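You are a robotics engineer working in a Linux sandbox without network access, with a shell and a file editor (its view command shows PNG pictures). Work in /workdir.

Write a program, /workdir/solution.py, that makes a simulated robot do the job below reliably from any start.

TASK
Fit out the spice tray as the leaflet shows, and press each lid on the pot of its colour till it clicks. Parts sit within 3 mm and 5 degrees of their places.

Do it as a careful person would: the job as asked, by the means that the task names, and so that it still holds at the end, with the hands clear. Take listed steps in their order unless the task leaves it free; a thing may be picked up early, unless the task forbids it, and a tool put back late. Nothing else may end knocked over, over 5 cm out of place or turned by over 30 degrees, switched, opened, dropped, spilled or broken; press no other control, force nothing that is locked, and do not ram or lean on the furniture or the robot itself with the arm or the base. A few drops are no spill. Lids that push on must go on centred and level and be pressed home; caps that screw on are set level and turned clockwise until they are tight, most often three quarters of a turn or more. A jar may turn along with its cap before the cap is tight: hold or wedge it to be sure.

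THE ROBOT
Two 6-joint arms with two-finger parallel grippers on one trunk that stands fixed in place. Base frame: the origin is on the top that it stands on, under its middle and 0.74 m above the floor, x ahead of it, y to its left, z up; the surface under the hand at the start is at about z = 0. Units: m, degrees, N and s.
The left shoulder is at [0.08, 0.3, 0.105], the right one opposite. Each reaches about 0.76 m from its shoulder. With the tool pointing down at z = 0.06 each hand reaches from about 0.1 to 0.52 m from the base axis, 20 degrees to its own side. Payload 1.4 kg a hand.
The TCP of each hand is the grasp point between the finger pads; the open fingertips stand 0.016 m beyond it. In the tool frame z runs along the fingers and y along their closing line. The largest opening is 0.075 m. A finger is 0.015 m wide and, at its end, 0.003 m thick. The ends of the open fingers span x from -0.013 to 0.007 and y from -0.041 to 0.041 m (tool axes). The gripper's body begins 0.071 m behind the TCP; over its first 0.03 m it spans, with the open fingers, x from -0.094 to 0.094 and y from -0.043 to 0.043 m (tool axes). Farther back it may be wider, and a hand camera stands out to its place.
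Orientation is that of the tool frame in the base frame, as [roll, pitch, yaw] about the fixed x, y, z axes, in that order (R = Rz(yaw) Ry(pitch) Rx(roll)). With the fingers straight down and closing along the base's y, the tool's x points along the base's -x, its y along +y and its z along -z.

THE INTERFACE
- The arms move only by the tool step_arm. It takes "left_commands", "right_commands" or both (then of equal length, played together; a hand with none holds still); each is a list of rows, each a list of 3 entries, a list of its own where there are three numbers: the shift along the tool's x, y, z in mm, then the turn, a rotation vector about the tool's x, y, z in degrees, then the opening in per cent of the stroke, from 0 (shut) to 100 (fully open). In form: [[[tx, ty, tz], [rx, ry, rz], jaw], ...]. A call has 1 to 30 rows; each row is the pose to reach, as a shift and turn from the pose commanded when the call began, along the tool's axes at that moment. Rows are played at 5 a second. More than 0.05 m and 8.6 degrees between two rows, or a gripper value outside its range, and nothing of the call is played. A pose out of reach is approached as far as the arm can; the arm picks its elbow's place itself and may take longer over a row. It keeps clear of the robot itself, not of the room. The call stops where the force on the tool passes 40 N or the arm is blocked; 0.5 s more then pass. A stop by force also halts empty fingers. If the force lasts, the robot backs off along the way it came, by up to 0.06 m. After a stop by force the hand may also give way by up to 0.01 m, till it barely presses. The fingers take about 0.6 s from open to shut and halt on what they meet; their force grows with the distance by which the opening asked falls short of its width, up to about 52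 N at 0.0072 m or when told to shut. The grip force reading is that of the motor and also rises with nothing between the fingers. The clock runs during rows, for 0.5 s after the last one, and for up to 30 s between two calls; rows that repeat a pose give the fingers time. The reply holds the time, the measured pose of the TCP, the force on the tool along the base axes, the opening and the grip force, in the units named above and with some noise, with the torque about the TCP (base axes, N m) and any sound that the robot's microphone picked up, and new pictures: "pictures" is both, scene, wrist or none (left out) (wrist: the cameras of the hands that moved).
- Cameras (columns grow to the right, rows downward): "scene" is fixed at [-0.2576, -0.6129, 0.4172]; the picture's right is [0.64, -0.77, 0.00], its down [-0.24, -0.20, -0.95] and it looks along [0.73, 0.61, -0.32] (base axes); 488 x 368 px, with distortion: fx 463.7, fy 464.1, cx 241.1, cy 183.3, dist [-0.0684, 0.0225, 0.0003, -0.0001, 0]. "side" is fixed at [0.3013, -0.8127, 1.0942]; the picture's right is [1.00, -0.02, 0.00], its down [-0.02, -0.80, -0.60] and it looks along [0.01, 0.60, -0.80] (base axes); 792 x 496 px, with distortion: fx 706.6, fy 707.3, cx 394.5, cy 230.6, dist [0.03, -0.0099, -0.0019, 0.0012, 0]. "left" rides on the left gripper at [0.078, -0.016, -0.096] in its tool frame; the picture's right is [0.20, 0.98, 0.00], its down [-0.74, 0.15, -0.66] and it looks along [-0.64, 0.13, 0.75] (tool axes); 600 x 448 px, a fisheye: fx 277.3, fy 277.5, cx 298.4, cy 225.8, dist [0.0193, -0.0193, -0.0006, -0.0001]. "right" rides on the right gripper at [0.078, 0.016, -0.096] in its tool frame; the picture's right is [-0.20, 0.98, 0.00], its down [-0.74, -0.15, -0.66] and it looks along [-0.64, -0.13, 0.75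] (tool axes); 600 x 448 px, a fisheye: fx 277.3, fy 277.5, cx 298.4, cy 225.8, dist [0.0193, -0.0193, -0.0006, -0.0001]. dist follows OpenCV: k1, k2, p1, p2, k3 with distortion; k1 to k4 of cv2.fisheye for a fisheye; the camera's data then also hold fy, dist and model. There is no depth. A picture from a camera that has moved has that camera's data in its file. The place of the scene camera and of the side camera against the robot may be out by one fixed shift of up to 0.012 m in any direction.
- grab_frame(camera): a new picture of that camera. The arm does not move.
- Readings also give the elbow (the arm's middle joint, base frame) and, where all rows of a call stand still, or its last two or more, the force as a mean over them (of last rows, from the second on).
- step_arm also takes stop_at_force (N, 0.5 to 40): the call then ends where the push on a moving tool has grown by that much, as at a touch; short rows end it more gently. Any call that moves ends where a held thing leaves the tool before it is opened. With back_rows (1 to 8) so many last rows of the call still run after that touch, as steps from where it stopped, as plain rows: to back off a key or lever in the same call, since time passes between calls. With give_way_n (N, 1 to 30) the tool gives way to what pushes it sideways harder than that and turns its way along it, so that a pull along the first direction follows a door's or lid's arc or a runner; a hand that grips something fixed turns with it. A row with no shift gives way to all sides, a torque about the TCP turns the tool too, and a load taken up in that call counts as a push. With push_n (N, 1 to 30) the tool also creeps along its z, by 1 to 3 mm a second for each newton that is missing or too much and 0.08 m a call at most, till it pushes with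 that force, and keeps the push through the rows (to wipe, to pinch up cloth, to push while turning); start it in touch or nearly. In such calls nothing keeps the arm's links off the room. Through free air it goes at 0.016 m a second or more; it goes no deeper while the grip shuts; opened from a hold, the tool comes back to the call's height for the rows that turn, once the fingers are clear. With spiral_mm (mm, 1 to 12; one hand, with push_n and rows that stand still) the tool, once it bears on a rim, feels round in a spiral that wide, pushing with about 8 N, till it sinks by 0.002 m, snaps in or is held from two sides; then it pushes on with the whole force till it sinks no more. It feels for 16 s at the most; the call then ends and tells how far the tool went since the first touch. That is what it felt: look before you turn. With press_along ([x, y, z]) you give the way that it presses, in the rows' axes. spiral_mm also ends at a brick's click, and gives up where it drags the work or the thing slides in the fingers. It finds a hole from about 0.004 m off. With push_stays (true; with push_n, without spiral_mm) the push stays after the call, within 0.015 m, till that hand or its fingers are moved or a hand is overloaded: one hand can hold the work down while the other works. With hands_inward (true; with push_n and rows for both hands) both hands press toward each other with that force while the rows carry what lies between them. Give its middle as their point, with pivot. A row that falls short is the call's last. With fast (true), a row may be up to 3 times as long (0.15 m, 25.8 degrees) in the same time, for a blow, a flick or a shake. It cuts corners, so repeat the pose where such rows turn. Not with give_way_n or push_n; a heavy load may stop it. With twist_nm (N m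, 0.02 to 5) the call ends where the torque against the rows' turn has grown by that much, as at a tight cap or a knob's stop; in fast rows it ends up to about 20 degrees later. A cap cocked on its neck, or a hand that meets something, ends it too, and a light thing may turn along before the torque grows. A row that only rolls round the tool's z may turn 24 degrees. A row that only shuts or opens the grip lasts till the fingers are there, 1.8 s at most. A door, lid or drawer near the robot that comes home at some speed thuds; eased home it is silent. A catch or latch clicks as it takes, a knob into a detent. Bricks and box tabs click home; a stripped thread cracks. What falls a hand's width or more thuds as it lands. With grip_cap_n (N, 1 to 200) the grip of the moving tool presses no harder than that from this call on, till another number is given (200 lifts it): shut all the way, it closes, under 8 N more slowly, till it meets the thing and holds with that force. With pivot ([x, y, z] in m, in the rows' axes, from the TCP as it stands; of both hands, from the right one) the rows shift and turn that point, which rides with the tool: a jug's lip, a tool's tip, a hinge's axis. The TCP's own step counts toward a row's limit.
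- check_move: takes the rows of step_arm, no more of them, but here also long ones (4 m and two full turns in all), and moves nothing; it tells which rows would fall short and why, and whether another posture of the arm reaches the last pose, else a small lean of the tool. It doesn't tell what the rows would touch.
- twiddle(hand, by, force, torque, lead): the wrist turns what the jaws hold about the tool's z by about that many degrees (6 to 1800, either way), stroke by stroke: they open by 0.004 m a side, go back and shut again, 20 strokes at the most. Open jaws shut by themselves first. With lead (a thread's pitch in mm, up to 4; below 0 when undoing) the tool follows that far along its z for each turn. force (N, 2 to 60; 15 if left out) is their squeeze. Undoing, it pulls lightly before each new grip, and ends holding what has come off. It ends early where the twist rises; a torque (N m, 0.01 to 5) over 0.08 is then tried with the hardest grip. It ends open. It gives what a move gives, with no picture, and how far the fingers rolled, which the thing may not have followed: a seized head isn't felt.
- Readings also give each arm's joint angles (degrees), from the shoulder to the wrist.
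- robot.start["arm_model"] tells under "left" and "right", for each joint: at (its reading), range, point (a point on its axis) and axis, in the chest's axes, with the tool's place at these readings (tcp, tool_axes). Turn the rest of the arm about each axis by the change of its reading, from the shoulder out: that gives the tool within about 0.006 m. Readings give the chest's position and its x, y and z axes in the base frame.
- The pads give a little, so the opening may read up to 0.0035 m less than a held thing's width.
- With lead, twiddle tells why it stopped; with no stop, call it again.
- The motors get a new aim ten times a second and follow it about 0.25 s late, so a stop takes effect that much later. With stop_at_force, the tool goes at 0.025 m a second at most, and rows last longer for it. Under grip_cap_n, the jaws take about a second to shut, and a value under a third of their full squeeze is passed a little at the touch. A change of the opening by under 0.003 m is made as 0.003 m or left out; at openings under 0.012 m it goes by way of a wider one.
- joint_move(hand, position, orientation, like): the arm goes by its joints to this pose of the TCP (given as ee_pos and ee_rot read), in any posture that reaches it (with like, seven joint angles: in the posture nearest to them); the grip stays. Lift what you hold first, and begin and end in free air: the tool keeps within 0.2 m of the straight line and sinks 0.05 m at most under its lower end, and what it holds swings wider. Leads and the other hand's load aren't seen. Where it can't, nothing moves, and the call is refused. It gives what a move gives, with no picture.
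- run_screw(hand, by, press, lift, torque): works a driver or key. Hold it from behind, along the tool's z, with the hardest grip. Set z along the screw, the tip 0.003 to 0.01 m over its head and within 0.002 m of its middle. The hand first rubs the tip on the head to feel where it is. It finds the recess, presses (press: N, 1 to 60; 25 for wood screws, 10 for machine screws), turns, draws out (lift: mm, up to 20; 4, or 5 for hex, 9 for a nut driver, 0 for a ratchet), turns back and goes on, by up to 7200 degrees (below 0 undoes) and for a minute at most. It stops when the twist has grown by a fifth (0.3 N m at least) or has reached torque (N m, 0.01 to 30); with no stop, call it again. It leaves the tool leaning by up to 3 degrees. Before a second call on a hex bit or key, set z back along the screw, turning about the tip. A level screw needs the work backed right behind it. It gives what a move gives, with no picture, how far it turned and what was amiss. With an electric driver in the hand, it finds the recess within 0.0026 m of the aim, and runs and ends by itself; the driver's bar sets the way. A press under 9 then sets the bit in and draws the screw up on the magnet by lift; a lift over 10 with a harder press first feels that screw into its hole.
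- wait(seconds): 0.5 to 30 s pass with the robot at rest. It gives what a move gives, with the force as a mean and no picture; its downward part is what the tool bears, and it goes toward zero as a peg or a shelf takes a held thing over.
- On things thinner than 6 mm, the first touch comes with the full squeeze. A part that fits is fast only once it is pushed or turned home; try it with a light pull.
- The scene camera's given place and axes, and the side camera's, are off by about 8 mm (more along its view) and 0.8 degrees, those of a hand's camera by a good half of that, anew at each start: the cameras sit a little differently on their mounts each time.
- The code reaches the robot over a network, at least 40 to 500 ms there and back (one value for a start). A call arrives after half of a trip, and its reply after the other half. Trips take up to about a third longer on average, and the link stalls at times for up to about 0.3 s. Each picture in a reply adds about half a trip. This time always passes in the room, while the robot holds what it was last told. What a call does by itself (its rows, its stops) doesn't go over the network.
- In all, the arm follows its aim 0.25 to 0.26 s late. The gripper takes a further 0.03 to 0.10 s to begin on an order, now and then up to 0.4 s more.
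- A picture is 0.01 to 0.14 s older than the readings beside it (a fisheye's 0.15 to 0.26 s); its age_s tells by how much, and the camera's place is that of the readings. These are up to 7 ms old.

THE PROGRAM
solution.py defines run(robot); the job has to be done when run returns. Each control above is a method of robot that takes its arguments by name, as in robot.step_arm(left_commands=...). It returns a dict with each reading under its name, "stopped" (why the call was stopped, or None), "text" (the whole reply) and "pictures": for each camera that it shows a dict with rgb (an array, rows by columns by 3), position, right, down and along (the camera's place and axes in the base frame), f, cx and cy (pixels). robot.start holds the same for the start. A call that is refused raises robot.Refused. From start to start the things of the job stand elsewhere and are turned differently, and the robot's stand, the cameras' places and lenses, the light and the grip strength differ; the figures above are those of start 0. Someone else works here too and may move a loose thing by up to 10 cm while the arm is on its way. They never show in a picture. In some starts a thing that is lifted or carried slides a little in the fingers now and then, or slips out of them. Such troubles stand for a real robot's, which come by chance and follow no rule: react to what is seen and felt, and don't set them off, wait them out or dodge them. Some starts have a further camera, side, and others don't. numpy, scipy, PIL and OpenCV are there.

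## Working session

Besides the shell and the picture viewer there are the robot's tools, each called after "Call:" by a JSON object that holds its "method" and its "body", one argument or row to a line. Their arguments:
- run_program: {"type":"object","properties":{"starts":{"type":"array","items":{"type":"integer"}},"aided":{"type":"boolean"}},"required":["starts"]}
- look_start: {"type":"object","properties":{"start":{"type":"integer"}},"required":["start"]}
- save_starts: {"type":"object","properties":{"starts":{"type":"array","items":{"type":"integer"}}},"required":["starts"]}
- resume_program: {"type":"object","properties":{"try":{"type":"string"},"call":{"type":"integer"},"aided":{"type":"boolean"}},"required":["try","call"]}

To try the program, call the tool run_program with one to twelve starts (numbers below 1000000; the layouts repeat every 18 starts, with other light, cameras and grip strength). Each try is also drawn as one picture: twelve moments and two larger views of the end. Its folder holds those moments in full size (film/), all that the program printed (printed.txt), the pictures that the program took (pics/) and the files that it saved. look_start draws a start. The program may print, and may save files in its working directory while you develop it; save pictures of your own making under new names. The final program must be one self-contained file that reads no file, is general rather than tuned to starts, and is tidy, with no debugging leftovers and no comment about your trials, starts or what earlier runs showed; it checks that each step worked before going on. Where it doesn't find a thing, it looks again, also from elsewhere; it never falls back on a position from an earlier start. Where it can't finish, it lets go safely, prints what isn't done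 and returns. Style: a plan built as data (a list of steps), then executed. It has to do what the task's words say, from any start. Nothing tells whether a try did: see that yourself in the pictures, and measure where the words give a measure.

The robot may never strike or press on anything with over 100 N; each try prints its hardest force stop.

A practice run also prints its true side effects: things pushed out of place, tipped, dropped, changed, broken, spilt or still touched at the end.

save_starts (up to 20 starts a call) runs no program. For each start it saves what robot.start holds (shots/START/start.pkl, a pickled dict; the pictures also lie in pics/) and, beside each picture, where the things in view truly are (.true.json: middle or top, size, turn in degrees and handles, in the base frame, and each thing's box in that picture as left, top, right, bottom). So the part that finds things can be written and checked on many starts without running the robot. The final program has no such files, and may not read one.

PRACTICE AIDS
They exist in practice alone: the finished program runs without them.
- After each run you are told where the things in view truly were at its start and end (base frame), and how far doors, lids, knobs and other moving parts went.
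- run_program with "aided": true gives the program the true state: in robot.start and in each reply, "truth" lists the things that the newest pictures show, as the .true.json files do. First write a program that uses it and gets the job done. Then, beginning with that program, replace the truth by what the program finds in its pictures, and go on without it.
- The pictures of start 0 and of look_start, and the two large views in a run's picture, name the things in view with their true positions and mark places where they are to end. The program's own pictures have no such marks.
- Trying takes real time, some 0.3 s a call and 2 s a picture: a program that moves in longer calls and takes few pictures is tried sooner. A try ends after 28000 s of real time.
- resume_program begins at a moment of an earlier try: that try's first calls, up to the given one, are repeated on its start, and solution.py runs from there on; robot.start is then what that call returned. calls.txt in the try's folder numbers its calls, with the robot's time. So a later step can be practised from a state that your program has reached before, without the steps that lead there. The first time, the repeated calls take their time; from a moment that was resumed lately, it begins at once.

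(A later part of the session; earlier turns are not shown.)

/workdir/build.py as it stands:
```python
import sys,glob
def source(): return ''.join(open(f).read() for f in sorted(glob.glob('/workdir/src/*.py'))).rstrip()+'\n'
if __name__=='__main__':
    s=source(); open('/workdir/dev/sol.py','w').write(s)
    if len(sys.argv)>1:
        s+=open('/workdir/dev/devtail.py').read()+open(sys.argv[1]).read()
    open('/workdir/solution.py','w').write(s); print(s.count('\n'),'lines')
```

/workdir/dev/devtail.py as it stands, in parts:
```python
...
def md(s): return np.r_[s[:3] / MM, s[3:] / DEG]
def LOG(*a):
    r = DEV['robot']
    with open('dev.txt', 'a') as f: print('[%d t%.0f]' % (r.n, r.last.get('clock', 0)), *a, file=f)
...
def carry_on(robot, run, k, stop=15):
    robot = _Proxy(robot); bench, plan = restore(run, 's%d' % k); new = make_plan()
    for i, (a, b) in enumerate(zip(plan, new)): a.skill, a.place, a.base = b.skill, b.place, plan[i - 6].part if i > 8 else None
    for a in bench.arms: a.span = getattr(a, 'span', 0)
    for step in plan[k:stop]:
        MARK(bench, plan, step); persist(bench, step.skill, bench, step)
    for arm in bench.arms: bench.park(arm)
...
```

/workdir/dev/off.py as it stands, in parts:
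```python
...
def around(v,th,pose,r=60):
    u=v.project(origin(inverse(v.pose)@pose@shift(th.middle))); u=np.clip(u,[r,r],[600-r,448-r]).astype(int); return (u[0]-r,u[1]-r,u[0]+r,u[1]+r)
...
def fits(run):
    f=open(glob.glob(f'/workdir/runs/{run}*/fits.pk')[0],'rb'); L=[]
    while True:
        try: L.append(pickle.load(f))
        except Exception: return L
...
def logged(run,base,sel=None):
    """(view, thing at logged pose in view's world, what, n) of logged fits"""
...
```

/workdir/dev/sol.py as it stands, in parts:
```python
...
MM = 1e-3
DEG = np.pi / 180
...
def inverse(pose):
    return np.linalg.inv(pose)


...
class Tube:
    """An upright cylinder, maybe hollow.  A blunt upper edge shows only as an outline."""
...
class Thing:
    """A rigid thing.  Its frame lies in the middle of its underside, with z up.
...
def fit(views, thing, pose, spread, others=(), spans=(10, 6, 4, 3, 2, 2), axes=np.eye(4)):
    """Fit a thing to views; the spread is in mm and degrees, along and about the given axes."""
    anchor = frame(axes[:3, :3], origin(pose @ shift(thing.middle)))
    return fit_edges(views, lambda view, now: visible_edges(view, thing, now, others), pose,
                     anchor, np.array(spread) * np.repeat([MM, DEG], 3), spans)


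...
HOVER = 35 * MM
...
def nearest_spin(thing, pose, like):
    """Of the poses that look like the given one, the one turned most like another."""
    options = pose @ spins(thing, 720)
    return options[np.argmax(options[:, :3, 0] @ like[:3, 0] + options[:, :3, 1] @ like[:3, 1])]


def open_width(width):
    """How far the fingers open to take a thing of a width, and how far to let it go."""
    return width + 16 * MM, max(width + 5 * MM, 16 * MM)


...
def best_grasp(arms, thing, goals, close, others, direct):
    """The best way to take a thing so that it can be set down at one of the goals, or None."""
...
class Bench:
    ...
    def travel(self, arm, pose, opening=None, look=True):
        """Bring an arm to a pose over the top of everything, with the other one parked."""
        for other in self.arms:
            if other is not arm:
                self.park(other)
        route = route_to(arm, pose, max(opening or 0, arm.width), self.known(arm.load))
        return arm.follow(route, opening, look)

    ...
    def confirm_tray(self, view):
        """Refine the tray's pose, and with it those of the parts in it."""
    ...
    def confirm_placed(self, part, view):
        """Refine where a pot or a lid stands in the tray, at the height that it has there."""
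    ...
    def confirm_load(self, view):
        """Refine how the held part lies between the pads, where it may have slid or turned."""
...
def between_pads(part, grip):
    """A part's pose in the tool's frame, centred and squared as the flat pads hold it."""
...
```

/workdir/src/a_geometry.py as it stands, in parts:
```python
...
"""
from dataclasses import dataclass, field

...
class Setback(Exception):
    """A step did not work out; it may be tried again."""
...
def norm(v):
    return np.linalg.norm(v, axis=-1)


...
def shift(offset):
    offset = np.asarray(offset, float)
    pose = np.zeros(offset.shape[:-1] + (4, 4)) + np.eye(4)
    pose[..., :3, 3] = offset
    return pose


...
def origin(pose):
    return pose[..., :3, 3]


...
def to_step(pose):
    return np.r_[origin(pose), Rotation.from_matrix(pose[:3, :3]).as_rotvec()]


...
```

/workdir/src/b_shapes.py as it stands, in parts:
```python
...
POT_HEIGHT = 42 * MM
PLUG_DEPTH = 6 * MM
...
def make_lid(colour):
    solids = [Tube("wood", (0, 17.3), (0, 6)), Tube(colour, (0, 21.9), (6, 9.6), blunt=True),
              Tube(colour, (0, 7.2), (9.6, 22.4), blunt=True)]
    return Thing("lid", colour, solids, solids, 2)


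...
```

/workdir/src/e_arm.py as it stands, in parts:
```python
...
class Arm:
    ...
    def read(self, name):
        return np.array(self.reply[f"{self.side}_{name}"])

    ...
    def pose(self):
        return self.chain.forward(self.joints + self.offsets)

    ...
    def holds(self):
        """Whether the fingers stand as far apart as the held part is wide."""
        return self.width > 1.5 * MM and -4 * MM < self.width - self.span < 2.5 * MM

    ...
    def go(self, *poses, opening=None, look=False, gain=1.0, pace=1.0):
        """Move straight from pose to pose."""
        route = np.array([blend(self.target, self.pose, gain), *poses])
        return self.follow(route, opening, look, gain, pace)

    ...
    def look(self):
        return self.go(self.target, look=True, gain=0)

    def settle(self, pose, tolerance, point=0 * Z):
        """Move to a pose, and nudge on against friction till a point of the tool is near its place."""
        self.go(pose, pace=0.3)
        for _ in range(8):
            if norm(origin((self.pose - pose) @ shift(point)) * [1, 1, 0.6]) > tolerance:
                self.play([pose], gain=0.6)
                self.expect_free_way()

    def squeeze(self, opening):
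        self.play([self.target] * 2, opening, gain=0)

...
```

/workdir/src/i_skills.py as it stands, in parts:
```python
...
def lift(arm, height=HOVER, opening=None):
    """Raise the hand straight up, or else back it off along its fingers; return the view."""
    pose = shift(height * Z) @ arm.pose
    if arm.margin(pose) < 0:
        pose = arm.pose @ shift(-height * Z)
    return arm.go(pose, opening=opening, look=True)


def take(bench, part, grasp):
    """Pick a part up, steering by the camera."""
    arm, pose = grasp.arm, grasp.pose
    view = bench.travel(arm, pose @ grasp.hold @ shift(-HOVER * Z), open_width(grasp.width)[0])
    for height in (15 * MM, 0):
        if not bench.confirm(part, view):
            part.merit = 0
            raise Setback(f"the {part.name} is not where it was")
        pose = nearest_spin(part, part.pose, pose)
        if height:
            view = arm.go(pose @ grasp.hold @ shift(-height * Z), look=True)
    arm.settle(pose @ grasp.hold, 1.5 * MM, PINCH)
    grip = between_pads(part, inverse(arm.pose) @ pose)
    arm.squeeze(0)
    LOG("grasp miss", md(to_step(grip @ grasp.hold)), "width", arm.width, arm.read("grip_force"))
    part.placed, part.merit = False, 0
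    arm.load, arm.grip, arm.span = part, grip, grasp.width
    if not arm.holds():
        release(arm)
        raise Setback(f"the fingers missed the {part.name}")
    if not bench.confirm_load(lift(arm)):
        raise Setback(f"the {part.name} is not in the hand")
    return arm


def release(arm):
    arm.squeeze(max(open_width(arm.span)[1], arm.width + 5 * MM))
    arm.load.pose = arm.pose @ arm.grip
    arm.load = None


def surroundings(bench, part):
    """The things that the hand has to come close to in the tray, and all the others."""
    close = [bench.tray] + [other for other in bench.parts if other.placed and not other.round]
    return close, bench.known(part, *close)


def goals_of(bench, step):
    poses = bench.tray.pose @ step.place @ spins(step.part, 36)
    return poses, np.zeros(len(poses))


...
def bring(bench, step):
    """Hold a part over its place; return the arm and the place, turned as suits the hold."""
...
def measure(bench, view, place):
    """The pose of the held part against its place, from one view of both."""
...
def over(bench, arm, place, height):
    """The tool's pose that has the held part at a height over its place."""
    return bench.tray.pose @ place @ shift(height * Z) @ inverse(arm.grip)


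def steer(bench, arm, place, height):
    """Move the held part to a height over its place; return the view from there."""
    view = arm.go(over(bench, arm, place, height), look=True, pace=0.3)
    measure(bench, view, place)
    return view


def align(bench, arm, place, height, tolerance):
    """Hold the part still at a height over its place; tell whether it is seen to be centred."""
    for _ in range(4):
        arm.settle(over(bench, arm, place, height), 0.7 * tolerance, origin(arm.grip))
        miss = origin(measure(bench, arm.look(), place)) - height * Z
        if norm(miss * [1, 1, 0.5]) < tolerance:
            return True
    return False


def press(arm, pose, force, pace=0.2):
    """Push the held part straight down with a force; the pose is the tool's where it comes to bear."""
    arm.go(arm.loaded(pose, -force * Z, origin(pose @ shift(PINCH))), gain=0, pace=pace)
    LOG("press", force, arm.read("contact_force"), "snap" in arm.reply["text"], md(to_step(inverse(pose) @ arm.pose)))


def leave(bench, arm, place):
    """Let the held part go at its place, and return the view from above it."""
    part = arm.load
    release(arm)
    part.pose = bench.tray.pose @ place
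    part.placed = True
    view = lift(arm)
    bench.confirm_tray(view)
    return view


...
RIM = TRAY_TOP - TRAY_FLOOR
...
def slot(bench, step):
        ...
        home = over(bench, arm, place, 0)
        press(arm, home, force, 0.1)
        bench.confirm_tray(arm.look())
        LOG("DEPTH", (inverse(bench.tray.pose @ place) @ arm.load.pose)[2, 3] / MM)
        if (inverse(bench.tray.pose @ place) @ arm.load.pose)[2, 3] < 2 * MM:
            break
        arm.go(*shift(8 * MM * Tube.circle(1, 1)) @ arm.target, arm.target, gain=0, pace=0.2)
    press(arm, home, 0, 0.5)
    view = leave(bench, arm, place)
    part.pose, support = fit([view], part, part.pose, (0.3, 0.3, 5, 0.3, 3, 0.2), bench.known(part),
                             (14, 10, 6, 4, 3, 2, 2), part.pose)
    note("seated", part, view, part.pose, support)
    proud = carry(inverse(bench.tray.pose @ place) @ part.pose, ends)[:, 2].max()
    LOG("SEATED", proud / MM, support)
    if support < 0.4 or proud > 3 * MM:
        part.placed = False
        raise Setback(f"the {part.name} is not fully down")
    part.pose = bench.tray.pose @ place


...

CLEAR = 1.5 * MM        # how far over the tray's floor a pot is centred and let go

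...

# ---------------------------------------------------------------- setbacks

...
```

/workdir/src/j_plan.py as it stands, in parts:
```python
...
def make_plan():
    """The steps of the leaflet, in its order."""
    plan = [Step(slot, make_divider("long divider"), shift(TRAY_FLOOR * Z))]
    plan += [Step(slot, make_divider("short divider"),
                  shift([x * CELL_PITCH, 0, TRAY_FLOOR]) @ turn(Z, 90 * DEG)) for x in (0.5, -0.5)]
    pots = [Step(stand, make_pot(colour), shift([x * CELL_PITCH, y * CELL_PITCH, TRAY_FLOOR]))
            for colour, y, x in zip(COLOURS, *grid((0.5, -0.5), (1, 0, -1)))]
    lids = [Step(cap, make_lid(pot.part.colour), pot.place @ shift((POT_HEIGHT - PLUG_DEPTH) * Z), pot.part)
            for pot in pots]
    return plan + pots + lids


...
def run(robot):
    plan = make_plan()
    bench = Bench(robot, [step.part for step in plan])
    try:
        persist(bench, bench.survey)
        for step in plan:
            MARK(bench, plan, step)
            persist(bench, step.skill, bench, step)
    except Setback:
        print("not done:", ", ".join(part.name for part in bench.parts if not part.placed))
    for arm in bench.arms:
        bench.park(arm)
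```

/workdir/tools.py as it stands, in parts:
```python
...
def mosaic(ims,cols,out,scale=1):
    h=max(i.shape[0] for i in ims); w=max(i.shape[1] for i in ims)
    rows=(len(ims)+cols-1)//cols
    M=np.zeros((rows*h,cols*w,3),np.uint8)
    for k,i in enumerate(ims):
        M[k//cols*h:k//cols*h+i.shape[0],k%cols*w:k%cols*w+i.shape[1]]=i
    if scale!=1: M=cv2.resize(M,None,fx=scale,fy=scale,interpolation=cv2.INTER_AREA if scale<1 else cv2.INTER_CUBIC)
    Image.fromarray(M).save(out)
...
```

```bash
cd /workdir; cat runs/024_start0/dev.txt | grep -vE "^\S+ \S+ (tray|load|confirm)" | cut -c1-160
```

```text
[153 t353] checkpoint s9
[157 t366] find green lid [475.  56.  13.] tilt 1 [0.61]
[157 t366] plan green lid ('right', np.float64(5.1))
[165 t382] grasp miss [0.43 0.01 0.03 0.07 0.08 0.11] width 0.0145 52.3
[166 t383] put 2.275878980834822
[167 t386] measure [ 3.56  7.25 45.56  0.43  0.44  0.39] F [0.3 0.1 0.2]
[168 t388] measure [-2.37 -3.   27.1  -0.06 -0.58 -0.36] F [0.8 1.  0.5]
[168 t388] placed green pot r moved [ 0.3 -1.1  0.  -0.   0.  -0. ] z 7.7 tilt 1.2 [0.64]
[168 t388] POT [-0.43  1.82  0.  ]
[169 t389] measure [-0.76 -3.   18.54 -0.16 -0.46 -0.04] F [-0.3 -0.3  0.4]
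[171 t392] measure [-1.47 -0.06 10.45 -0.14  0.09  0.03] F [ 0.4 -1.6 -0.5]
[173 t394] measure [-0.53  0.24  7.76 -0.11  0.41  0.07] F [-0.6 -0.6 -0.9]
[174 t396] press 2 [-0.2  0.6  3.3] False [-1.46 -0.38 -1.04 -0.14  0.09 -0.19]
[175 t398] measure [-0.11  0.19  1.85 -0.02 -2.32  0.25] F [0.1 0.2 4.4]
[176 t401] press 20 [-0.6 -1.4 20.5] True [ 2.12  0.43  2.01 -1.81  0.54 -2.22]
[177 t403] press 0 [ 0.3 -0.7  1.2] False [-1.87  0.05  0.29 -0.29 -0.42 -0.11]
[178 t404] measure [ 2.83 -0.14  1.08  0.15  0.01  0.34] F [-0.6  0.  -1.3]
[182 t408] measure [ 0.4   0.09  1.13 -0.05  0.1  -0.24] F [ 1.3 -1.   1.2]
[184 t411] placed green lid r moved [ 1.3  0.6  0.   0.  -0.  -0. ] z 43.3 tilt 0.1 [0.71]
[184 t411] CAPPED [-0.64  1.29  0.02]
[184 t411] checkpoint s10
[184 t411] plan yellow lid ('right', np.float64(2.5))
[191 t420] grasp miss [-0.57  0.01  0.15  0.03 -0.15  0.16] width 0.0143 52.3
[192 t421] put 1.6341606480118602
[193 t424] measure [ 0.89  0.8  46.63 -0.06 -1.16 -0.44] F [-2.5 -1.7 -1.6]
[194 t426] measure [-1.33  0.5  25.78 -0.09 -0.57 -0.1 ] F [-0.3 -0.5  0.2]
[194 t426] placed yellow pot r moved [-0.2  0.4  0.  -0.  -0.  -0. ] z 8.7 tilt 0.4 [0.68]
[194 t426] POT [-0.54  1.44  0.  ]
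[195 t427] measure [ 0.17  0.82 16.95 -0.07 -0.02 -0.  ] F [ 0.3 -0.1 -0.1]
[197 t430] measure [ 0.42  0.76  8.43 -0.12  0.21  0.01] F [0.2 0.1 0.5]
[198 t432] press 2 [1.2 0.8 6.1] False [-1.24  0.35 -1.75 -0.25  0.28 -0.2 ]
[199 t433] measure [0.79 0.41 2.39 0.15 1.63 0.21] F [0.8 1.1 5.3]
[200 t436] press 20 [-0.6 -1.  21. ] True [ 0.32  0.76  1.68 -0.57  0.28 -0.4 ]
[201 t437] press 0 [-0.9  0.4  1.5] False [-0.41 -0.65 -0.9  -0.55 -0.12 -0.31]
[202 t438] measure [ 2.36 -0.33  1.1   0.54  0.63  0.43] F [0.1 1.2 1.4]
[212 t448] measure [-1.59 -0.94  1.05 -0.25  0.24 -0.1 ] F [-1.1 -0.2  0.8]
[220 t455] measure [ 0.55 -0.69  1.06 -0.05 -0.31  0.03] F [-0.2 -1.5 -0.7]
[222 t458] placed yellow lid r moved [ 1.5  0.5  0.  -0.  -0.  -0. ] z 44.7 tilt 0.2 [0.67]
[222 t458] CAPPED [-0.48  1.51  0.01]
[222 t458] checkpoint s11
[222 t458] plan red lid ('left', np.float64(2.3))
[227 t468] grasp miss [-0.67 -0.01  0.69 -0.04  0.09 -0.23] width 0.0145 52.1
[228 t470] put 1.5760944572175375
[229 t472] measure [ 0.24 -2.35 45.08  0.55 -1.18  0.88] F [-1.1  0.3 -0.6]
[230 t474] measure [ 0.59 -0.19 28.29  0.11  0.14 -0.22] F [-1.4  0.6 -0.2]
[230 t474] placed red pot l moved [-0.1 -0.1  0.   0.  -0.  -0. ] z 6.6 tilt 0.7 [0.67]
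[230 t474] POT [0.35 0.83 0.  ]
[231 t475] measure [-1.09  0.7  13.9   0.18  0.33 -0.07] F [ 1.5 -0.3  0.5]
[234 t479] measure [-0.45 -0.07  8.81 -0.38 -0.16 -0.09] F [0.7 0.1 0.5]
[235 t481] press 2 [ 0.  -0.5  3.4] False [-0.55 -0.12 -2.62  0.32 -0.48  0.1 ]
[236 t482] measure [ 0.63  0.53  2.78 -0.44 -2.18 -0.06] F [ 0.5 -0.2  3.6]
[237 t485] press 20 [-1.8  0.4 18.5] True [ 1.28 -0.14  1.05  0.42  0.12 -0.  ]
[238 t486] press 0 [-0.6  1.2 -0.5] False [-0.42 -0.91 -2.72  0.31 -0.38  0.  ]
[239 t488] measure [ 1.09  0.35  3.45 -0.42  0.3   0.11] F [-0.9  0.9 -1.2]
[241 t490] placed red lid l moved [ 1.8 -1.5  0.  -0.  -0.  -0. ] z 42.7 tilt 0.2 [0.55]
[241 t490] CAPPED [1.5  1.77 0.02]
[241 t490] checkpoint s12
[244 t500] find black lid [246. 219.  32.] tilt 1 [0.47]
[244 t500] plan black lid ('left', np.float64(4.0))
[248 t508] grasp miss [-0.17  0.    1.69  0.02  0.32  0.06] width 0.0143 52.3
[249 t509] put 2.353409463806021
[250 t513] measure [-2.3  -0.74 44.32 -0.37  0.35 -0.62] F [-0.1  0.6  0.4]
[251 t515] measure [-0.11 -0.54 28.29 -0.14  0.31 -0.37] F [-0.1 -1.6  0.8]
[251 t515] placed black pot l moved [ 0.9 -0.4  0.  -0.   0.   0. ] z 9.2 tilt 2.4 [0.68]
[251 t515] POT [-1.19  2.94  0.  ]
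[252 t516] measure [ 0.61 -0.15 13.72  0.39 -3.92  0.12] F [ 0.9 -0.5  0.8]
[257 t522] measure [ 1.65  1.36  7.69  0.12 -1.58  0.31] F [0.6 0.3 0.5]
[260 t525] measure [-0.1  -0.7   8.82  0.06  0.55 -0.15] F [-0.1  0.7 -0.3]
[261 t527] press 2 [ 1.  -0.7  4.8] False [-0.65 -1.24 -2.65  0.55 -0.01  0.63]
[262 t528] measure [ 0.18 -1.44  3.12 -0.39  0.31 -0.72] F [ 1.2 -0.3  3.1]
[263 t531] press 20 [-1.   2.4 19.5] True [ 0.93 -2.43  0.73  5.17  1.51  6.06]
[264 t533] press 0 [ 2.2 -2.7  0.3] False [-0.73 -1.76 -1.78  0.89 -0.3   0.05]
[265 t534] measure [ 2.93  1.57  2.08 -0.8   0.93 -0.15] F [-0.8  1.2 -0.5]
[272 t541] measure [ 1.05  1.    2.08  0.15 -0.01  0.23] F [-0.8  0.8  1. ]
[277 t546] measure [ 0.8   0.76  2.11  0.12 -0.23 -0.08] F [ 1.6 -1.   2.4]
[279 t548] placed black lid l moved [ 3.7  0.5  0.  -0.  -0.   0. ] z 44.7 tilt 0.0 [0.69]
[279 t548] CAPPED [-0.51  3.68  0.03]
[279 t548] checkpoint s13
[279 t548] plan orange lid ('left', np.float64(2.8))
[284 t557] grasp miss [ 0.2  -0.01 -0.84 -0.04  0.05 -0.21] width 0.0143 52.5
[285 t558] put 2.530537785696007
[286 t562] measure [-2.23 -2.33 45.65  0.13 -4.54  0.01] F [-0.7  0.8  0.2]
[287 t564] measure [ 2.86  0.53 25.82  0.12 -1.22  0.15] F [-0.6  0.7 -0.4]
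[287 t564] placed orange pot l moved [-1.   0.4  0.  -0.  -0.  -0. ] z 8.3 tilt 0.5 [0.67]
[287 t564] POT [-0.93 -1.54  0.  ]
[288 t566] measure [-0.68  1.43 16.43  0.13 -0.03  0.17] F [ 0.3 -0.5  0.2]
[295 t572] measure [-0.12  1.13  9.38  0.06  0.08  0.08] F [-0.1  1.   0.1]
[296 t574] press 2 [ 1.9 -2.3  3.8] False [-1.06 -0.05 -2.39 -0.02 -0.03  0.05]
[297 t575] measure [ 0.05  0.9   3.09 -0.01 -1.3   0.08] F [0.6 0.4 3.6]
[298 t578] press 20 [-1.3  0.7 20.5] True [ 0.93 -0.03  1.11 -0.1   0.47  0.15]
[299 t580] press 0 [-1.1  1.8 -0.6] False [-0.2  -0.77 -1.44 -0.02 -0.13  0.06]
[300 t581] measure [-1.24  0.27  1.58 -0.06 -0.    0.09] F [0.9 0.8 0.9]
[302 t584] placed orange lid l moved [ 0.1 -0.2  0.  -0.  -0.  -0. ] z 44.0 tilt 0.2 [0.63]
[302 t584] CAPPED [0.17 0.12 0.01]
[302 t584] checkpoint s14
[302 t584] plan blue lid ('left', np.float64(2.0))
[307 t592] grasp miss [ 0.57 -0.    1.58 -0.02  0.17 -0.09] width 0.0143 52.2
[308 t594] put 0.5882810673984467
[309 t597] measure [ 1.41 -2.34 44.93  0.53 -1.88  0.1 ] F [-0.1  1.3 -0.7]
[310 t599] measure [ 0.51 -0.8  29.96  0.21 -1.92 -0.32] F [-0.1  0.4 -0.2]
[310 t599] placed blue pot l moved [ 0.8  0.1  0.   0.   0.  -0. ] z 5.8 tilt 0.4 [0.59]
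[310 t599] POT [0.96 0.71 0.  ]
[311 t600] measure [-0.71  0.3  14.45 -0.14 -0.27  0.01] F [ 0.6 -0.1  0.2]
[313 t603] measure [-0.25  0.7   9.4  -0.15 -0.42  0.07] F [-0.2 -1.1 -0.6]
[314 t605] press 2 [ 0.  -0.7  5.8] False [ 0.59  1.15 -2.99  0.23  0.32 -0.14]
[315 t606] measure [-0.72  1.03  2.99 -0.32 -0.89  0.14] F [ 0.3 -0.1  4.2]
[316 t609] press 20 [-0.3  0.7 22. ] True [ 2.1   0.54 -0.35 -0.1   0.73 -0.44]
[317 t610] press 0 [-0.1 -0.2  2.3] False [ 0.88  1.29 -2.24  0.33  0.22 -0.14]
[318 t612] measure [ 0.73  1.08  1.98 -0.34  0.44  0.14] F [0.1 0.  1.9]
[320 t614] measure [ 0.26  1.09  2.15 -0.23 -0.05  0.32] F [-0.1 -0.2  1.6]
[322 t617] placed blue lid l moved [ 2.1 -1.1  0.  -0.  -0.   0. ] z 43.6 tilt 0.2 [0.64]
[322 t617] CAPPED [1.09 2.13 0.02]
```

```bash
cd /workdir && cat > dev/t_lid3.py <<'E'
from off import *
import copy
O=[];F=fits('024')
for v,th,what,n in logged('024',153,lambda f:f[1]=='load'):
    v=copy.copy(v); v.arm=copy.copy(v.arm); t=[f for f in F if f[0]==n and f[1]=='tray']
    if t: O.append((v,th,n,v.pose@inverse(t[0][4])@t[0][7],v.arm.read('contact_force')[2]))
def mk(c,R,z1=9.6,rk=7.2):
    s=[Tube("wood",(0,17.3),(0,6)),Tube(c,(0,R),(6,z1),True),Tube(c,(0,rk),(z1,22.4),True)]; return Thing('lid',c,s,s,2)
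ims=[]
for v,t0,n,tray,fz in O:
    out=[]
    for R in (21.9,22.2):
        th=mk(t0.colour,R); v.arm.load=th
        q,s=fit([v],th,t0.pose,(3,.15,3,.1,5,.1),(),(6,4,3,2,2),v.tool); a=inverse(v.tool)@q
        out.append('x%5.1f z%5.1f p%5.1f h%5.1f s%.2f'%(a[0,3]/MM,a[2,3]/MM,a[0,2]/DEG,(inverse(tray)@q)[2,3]/MM-44,s))
    print(n,t0.colour[:3],'F%4.1f'%fz,' | '.join(out))
    if n in (168,178,202,251,265,277): ims.append(overlay2(v,[(th,q,[])],4,around(v,th,q,50)))
mosaic(ims,3,'pics/m.png')
E
python dev/t_lid3.py
```

```text
167 gre F 0.2 x  9.0 z 28.4 p-29.3 h 45.6 s0.76 | x  8.8 z 28.8 p-29.7 h 45.3 s0.75
168 gre F 0.5 x  8.4 z 28.7 p-28.5 h 27.2 s0.77 | x  8.2 z 29.2 p-28.9 h 26.8 s0.75
169 gre F 0.4 x  8.6 z 28.4 p-28.3 h 18.7 s0.72 | x  8.4 z 28.8 p-28.8 h 18.4 s0.76
171 gre F-0.5 x  9.3 z 27.4 p-28.5 h 10.6 s0.79 | x  9.1 z 27.9 p-29.1 h 10.2 s0.80
173 gre F-0.9 x  9.3 z 27.4 p-28.6 h  7.8 s0.82 | x  9.1 z 27.9 p-29.1 h  7.5 s0.82
175 gre F 4.4 x  9.7 z 27.1 p-26.3 h  1.9 s0.61 | x  9.4 z 27.6 p-26.8 h  1.5 s0.62
178 gre F-1.3 x  9.6 z 26.7 p-28.9 h  1.2 s0.61 | x  9.2 z 27.4 p-29.3 h  0.7 s0.61
182 gre F 1.2 x  9.7 z 26.6 p-29.0 h  1.2 s0.62 | x  9.1 z 27.6 p-29.2 h  0.7 s0.63
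193 yel F-1.6 x  2.3 z 28.0 p -8.2 h 46.9 s0.86 | x  1.7 z 29.0 p -8.6 h 46.0 s0.89
194 yel F 0.2 x  2.4 z 27.9 p -7.7 h 26.0 s0.86 | x  1.7 z 29.0 p -8.2 h 25.0 s0.88
195 yel F-0.1 x  2.5 z 27.9 p -7.8 h 17.2 s0.83 | x  1.8 z 28.9 p -8.3 h 16.2 s0.85
197 yel F 0.5 x  2.3 z 27.8 p -8.0 h  8.7 s0.86 | x  1.8 z 28.7 p -8.7 h  7.9 s0.85
199 yel F 5.3 x  2.6 z 27.7 p -6.5 h  2.5 s0.60 | x  2.1 z 28.5 p -7.2 h  1.8 s0.68
202 yel F 1.4 x  1.9 z 27.8 p -8.4 h  1.2 s0.76 | x  1.3 z 28.7 p -9.1 h  0.4 s0.80
212 yel F 0.8 x  1.7 z 28.0 p -8.2 h  1.2 s0.72 | x  1.3 z 28.8 p -8.9 h  0.4 s0.70
220 yel F-0.7 x  1.7 z 28.0 p -8.2 h  1.2 s0.72 | x  1.3 z 28.8 p -8.9 h  0.5 s0.74
229 red F-0.6 x  0.8 z 29.2 p -8.5 h 45.2 s0.78 | x  0.3 z 30.1 p -9.5 h 44.4 s0.72
230 red F-0.2 x  0.8 z 29.3 p -8.5 h 28.3 s0.76 | x  0.3 z 30.3 p -9.4 h 27.5 s0.83
231 red F 0.5 x  1.0 z 29.0 p -8.5 h 14.0 s0.76 | x  0.5 z 29.9 p -9.5 h 13.2 s0.78
234 red F 0.5 x  0.7 z 29.1 p -8.5 h  8.9 s0.68 | x  0.4 z 30.0 p -9.5 h  8.1 s0.78
236 red F 3.6 x  0.7 z 29.3 p -6.8 h  2.9 s0.65 | x  0.6 z 29.7 p -7.9 h  2.5 s0.68
239 red F-1.2 x  0.8 z 28.4 p -9.2 h  3.6 s0.72 | x  0.4 z 29.3 p-10.2 h  2.7 s0.70
250 bla F 0.4 x  6.8 z 28.4 p-21.0 h 44.4 s0.59 | x  6.5 z 28.9 p-21.6 h 43.9 s0.62
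251 bla F 0.8 x  7.1 z 27.9 p-21.1 h 28.4 s0.62 | x  7.1 z 28.2 p-22.0 h 28.2 s0.62
252 bla F 0.8 x  6.4 z 27.4 p-17.3 h 13.7 s0.68 | x  6.2 z 28.0 p-18.4 h 13.3 s0.65
257 bla F 0.5 x  6.5 z 27.0 p-15.9 h  7.7 s0.63 | x  6.0 z 27.8 p-17.3 h  7.1 s0.66
260 bla F-0.3 x  6.4 z 27.1 p-16.3 h  8.8 s0.73 | x  6.0 z 27.8 p-17.2 h  8.1 s0.71
262 bla F 3.1 x  6.0 z 27.1 p-14.4 h  3.0 s0.61 | x  6.1 z 27.6 p-17.1 h  2.6 s0.64
265 bla F-0.5 x  6.1 z 26.8 p-16.7 h  2.0 s0.67 | x  5.8 z 27.3 p-17.6 h  1.6 s0.59
272 bla F 1.0 x  6.0 z 27.0 p-16.9 h  1.9 s0.68 | x  5.6 z 27.7 p-17.5 h  1.4 s0.61
277 bla F 2.4 x  6.0 z 26.9 p-16.6 h  2.0 s0.66 | x  5.6 z 27.5 p-17.3 h  1.5 s0.60
286 ora F 0.2 x  2.2 z 28.9 p-10.3 h 45.7 s0.81 | x  1.7 z 29.9 p-11.3 h 45.0 s0.81
287 ora F-0.4 x  2.0 z 29.1 p -9.4 h 25.9 s0.79 | x  1.7 z 29.6 p-10.3 h 25.4 s0.81
288 ora F 0.2 x  2.8 z 27.6 p -9.3 h 16.6 s0.81 | x  2.4 z 28.4 p-10.3 h 15.9 s0.86
295 ora F 0.1 x  3.0 z 27.2 p -9.4 h  9.5 s0.79 | x  2.6 z 28.1 p-10.4 h  8.7 s0.84
297 ora F 3.6 x  3.1 z 27.4 p -8.0 h  3.2 s0.61 | x  2.4 z 28.3 p -8.5 h  2.4 s0.66
300 ora F 0.9 x  2.2 z 27.6 p -9.5 h  1.7 s0.66 | x  1.8 z 28.3 p-10.4 h  1.1 s0.71
309 blu F-0.7 x  3.4 z 31.4 p-12.1 h 45.0 s0.82 | x  2.9 z 32.2 p-12.8 h 44.4 s0.80
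310 blu F-0.2 x  3.6 z 30.5 p-10.6 h 30.2 s0.75 | x  3.1 z 31.4 p-11.2 h 29.5 s0.74
311 blu F 0.2 x  4.1 z 29.4 p-10.2 h 14.6 s0.78 | x  3.6 z 30.4 p-11.0 h 13.8 s0.83
313 blu F-0.6 x  4.0 z 29.3 p -9.7 h  9.5 s0.77 | x  3.6 z 30.2 p-10.5 h  8.8 s0.75
315 blu F 4.2 x  4.0 z 29.2 p -9.1 h  3.1 s0.67 | x  3.6 z 30.1 p-10.3 h  2.3 s0.72
318 blu F 1.9 x  3.4 z 29.3 p-10.6 h  2.1 s0.75 | x  3.1 z 30.2 p-11.7 h  1.3 s0.77
320 blu F 1.6 x  3.5 z 29.3 p-10.7 h  2.2 s0.73 | x  3.1 z 30.1 p-11.7 h  1.5 s0.75
```

View /workdir/pics/m.png

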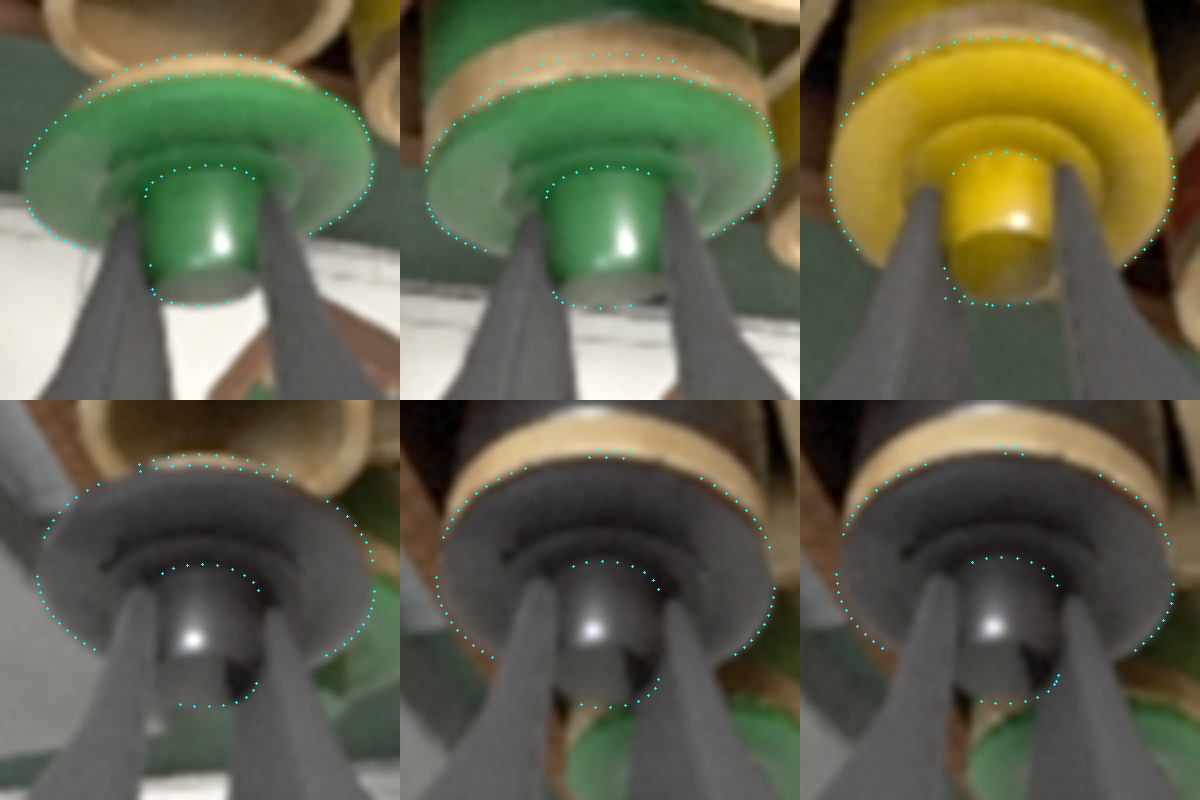

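```bash
cd /workdir && python - <<'E'
s=open('src/b_shapes.py').read()
s=s.replace('Tube(colour, (0, 21.9), (6, 9.6)','Tube(colour, (0, 22.1), (6, 9.6)')
open('src/b_shapes.py','w').write(s)
s=open('src/e_arm.py').read()
s=s.replace('def settle(self, pose, tolerance, point=0 * Z):','def settle(self, pose, tolerance, point, gain=1.0):').replace('self.go(pose, pace=0.3)\n        for _ in range(8)','self.go(pose, gain=gain, pace=0.3)\n        for _ in range(7)').replace('[1, 1, 0.6]','[1, 1, 0.5]')
open('src/e_arm.py','w').write(s)
s=open('src/i_skills.py').read()
s=s.replace('''def take(bench, part, grasp):
    """Pick a part up, steering by the camera."""
    arm, pose = grasp.arm, grasp.pose
    view = bench.travel(arm, pose @ grasp.hold @ shift(-HOVER * Z), open_width(grasp.width)[0])
''','''def approach(bench, grasp):
    """Bring the open hand to just short of a grasp; return the view from there."""
    return bench.travel(grasp.arm, grasp.pose @ grasp.hold @ shift(-HOVER * Z), open_width(grasp.width)[0])


def grip(bench, part, grasp, view):
    """Go on to shut the fingers on a part, steering by the camera."""
    arm, pose = grasp.arm, grasp.pose
''')
s=s.replace('''    grip = between_pads(part, inverse(arm.pose) @ pose)
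    arm.squeeze(0)
    LOG("grasp miss", md(to_step(grip @ grasp.hold)), "width", arm.width, arm.read("grip_force"))
    part.placed, part.merit = False, 0
    arm.load, arm.grip, arm.span = part, grip, grasp.width
    if not arm.holds():
        release(arm)
        raise Setback(f"the fingers missed the {part.name}")
    if not bench.confirm_load(lift(arm)):
        raise Setback(f"the {part.name} is not in the hand")
    return arm
''','''    arm.load, arm.grip, arm.span = part, between_pads(part, inverse(arm.pose) @ pose), grasp.width
    part.merit = 0
    arm.squeeze(0)
    LOG("grasp miss", md(to_step(arm.grip @ grasp.hold)), "width", arm.width, arm.read("grip_force"))
    if not arm.holds():
        release(arm)
        raise Setback(f"the fingers missed the {part.name}")


def take(bench, part, grasp):
    """Pick a part up; return the arm that holds it."""
    grip(bench, part, grasp, approach(bench, grasp))
    if not bench.confirm_load(lift(grasp.arm)):
        raise Setback(f"the {part.name} is not in the hand")
    return grasp.arm
''')
i=s.index('CLEAR = 1.5'); j=s.index('# ---------------------------------------------------------------- setbacks')
s=s[:i]+'''def miss_of(bench, part, view, place):
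    """How far a pot or a lid that stands in the tray is from its place, in the tray's axes."""
    if not bench.confirm_tray(view):
        raise Setback("the tray is not where it was")
    part.pose = bench.tray.pose @ beside(bench, part, place)
    if not bench.confirm_placed(part, view):
        raise Setback(f"the {part.name} is not seen in its cell")
    miss = origin(beside(bench, part, place) - place)
    LOG("MISS", part.name, miss / MM, view.arm.read("contact_force"))
    return miss


def beside(bench, part, place):
    """A place in the tray, shifted level to where a part is."""
    return shift(origin(inverse(bench.tray.pose) @ part.pose - place) * [1, 1, 0]) @ place


def centre(bench, arm, place, home):
    """Let the held pot bear on the floor, and shift it till it stands in the middle of its cell."""
    part = arm.load
    for _ in range(5):
        press(arm, home, 2)
        view = arm.look()
        if norm(miss_of(bench, part, view, place)) < 1.3 * MM:
            break
        arm.grip = inverse(view.tool) @ part.pose
        arm.settle(over(bench, arm, place, 2 * MM), 0.8 * MM, origin(arm.grip), gain=0)
        home = shift(-2 * MM * Z) @ arm.target


def stand(bench, step):
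    """Lower a pot into the middle of its cell."""
    pot = step.part
    arm, place = bring(bench, step)
    for height in (RIM + 3 * MM, 12 * MM):
        steer(bench, arm, place, height)
    arm.settle(over(bench, arm, place, 2 * MM), 1 * MM, origin(arm.grip))
    centre(bench, arm, place, shift(-2 * MM * Z) @ arm.target)
    miss_of(bench, pot, leave(bench, arm, place), place)
    pot.placed = True


def cap(bench, step):
    """Set a lid on its pot and press it till it clicks."""
    lid, pot = step.part, step.base
    arm, place = bring(bench, step)
    floor = shift((PLUG_DEPTH - POT_HEIGHT) * Z) @ place
    seat = shift(miss_of(bench, pot, steer(bench, arm, place, 28 * MM), floor)) @ place
    steer(bench, arm, seat, 16 * MM)
    align(bench, arm, seat, PLUG_DEPTH + 3 * MM, 1.2 * MM)
    home = shift(-(PLUG_DEPTH + 3 * MM) * Z) @ arm.target
    press(arm, home, 2, 0.1)
    if measure(bench, arm.look(), seat)[2, 3] > 0.75 * PLUG_DEPTH:
        raise Setback(f"the {lid.name} has not gone into its pot")
    for force in (21, 28, 35):
        press(arm, home, force)
        if "snap" in arm.reply["text"]:
            break
    else:
        raise Setback(f"the {lid.name} has not clicked")
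    centre(bench, arm, place, home)
    leave(bench, arm, place)
    lid.placed, pot.pose = True, bench.tray.pose @ floor


def trim(bench, step):
    """See that a capped pot stands in the middle of its cell, and shift it there if it does not."""
    lid = step.part
    grasp = best_grasp(bench.arms, lid, goals_of(bench, step), *surroundings(bench, lid), True)
    if not grasp:
        raise Setback(f"the {lid.name} cannot be reached")
    arm, view = grasp.arm, approach(bench, grasp)
    place = nearest_spin(lid, step.place, inverse(bench.tray.pose) @ grasp.pose)
    for _ in range(3):
        if norm(miss_of(bench, lid, view, place)) < 1.9 * MM:
            return
        grip(bench, lid, grasp, view)
        centre(bench, arm, place, arm.target)
        view = leave(bench, arm, place)
    raise Setback(f"the {step.base.name} is not in the middle of its cell")


'''+s[j:]
s=s.replace('''    part.pose = bench.tray.pose @ place
    part.placed = True
    view = lift(arm)
    bench.confirm_tray(view)
    return view
''','''    view = lift(arm)
    part.pose = bench.tray.pose @ place
    return view
''')
s=s.replace('''    view = leave(bench, arm, place)
    part.pose, support = fit([view], part, part.pose, (0.3''','''    view = leave(bench, arm, place)
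    bench.confirm_tray(view)
    part.pose, support = fit([view], part, bench.tray.pose @ place, (0.3''')
s=s.replace('''        part.placed = False
        raise Setback(f"the {part.name} is not fully down")
    part.pose = bench.tray.pose @ place
''','''        raise Setback(f"the {part.name} is not fully down")
    part.pose, part.placed = bench.tray.pose @ place, True
''')
s=s.replace('''    """Hold the part still at a height over its place; tell whether it is seen to be centred."""''','''    """Hold the part still at a height over its place, as the camera shows it."""''').replace('''            return True
    return False


def press''','''            break


def press''')
open('src/i_skills.py','w').write(s)
s=open('src/j_plan.py').read()
s=s.replace('    return plan + pots + lids\n','    return plan + pots + lids + [replace(lid, skill=trim) for lid in lids]\n').replace('[step.part for step in plan])','list(dict.fromkeys(step.part for step in plan)))')
open('src/j_plan.py','w').write(s)
s=open('src/a_geometry.py').read()
s=s.replace('import dataclass, field','import dataclass, replace')
open('src/a_geometry.py','w').write(s)
s=open('dev/devtail.py').read()
s=s.replace('stop=15','stop=99').replace("    for i, (a, b) in enumerate(zip(plan, new)): a.skill, a.place, a.base = b.skill, b.place, plan[i - 6].part if i > 8 else None\n","")
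open('dev/devtail.py','w').write(s)
E
python build.py dev/x_full.py
```

```text
1820 lines
```

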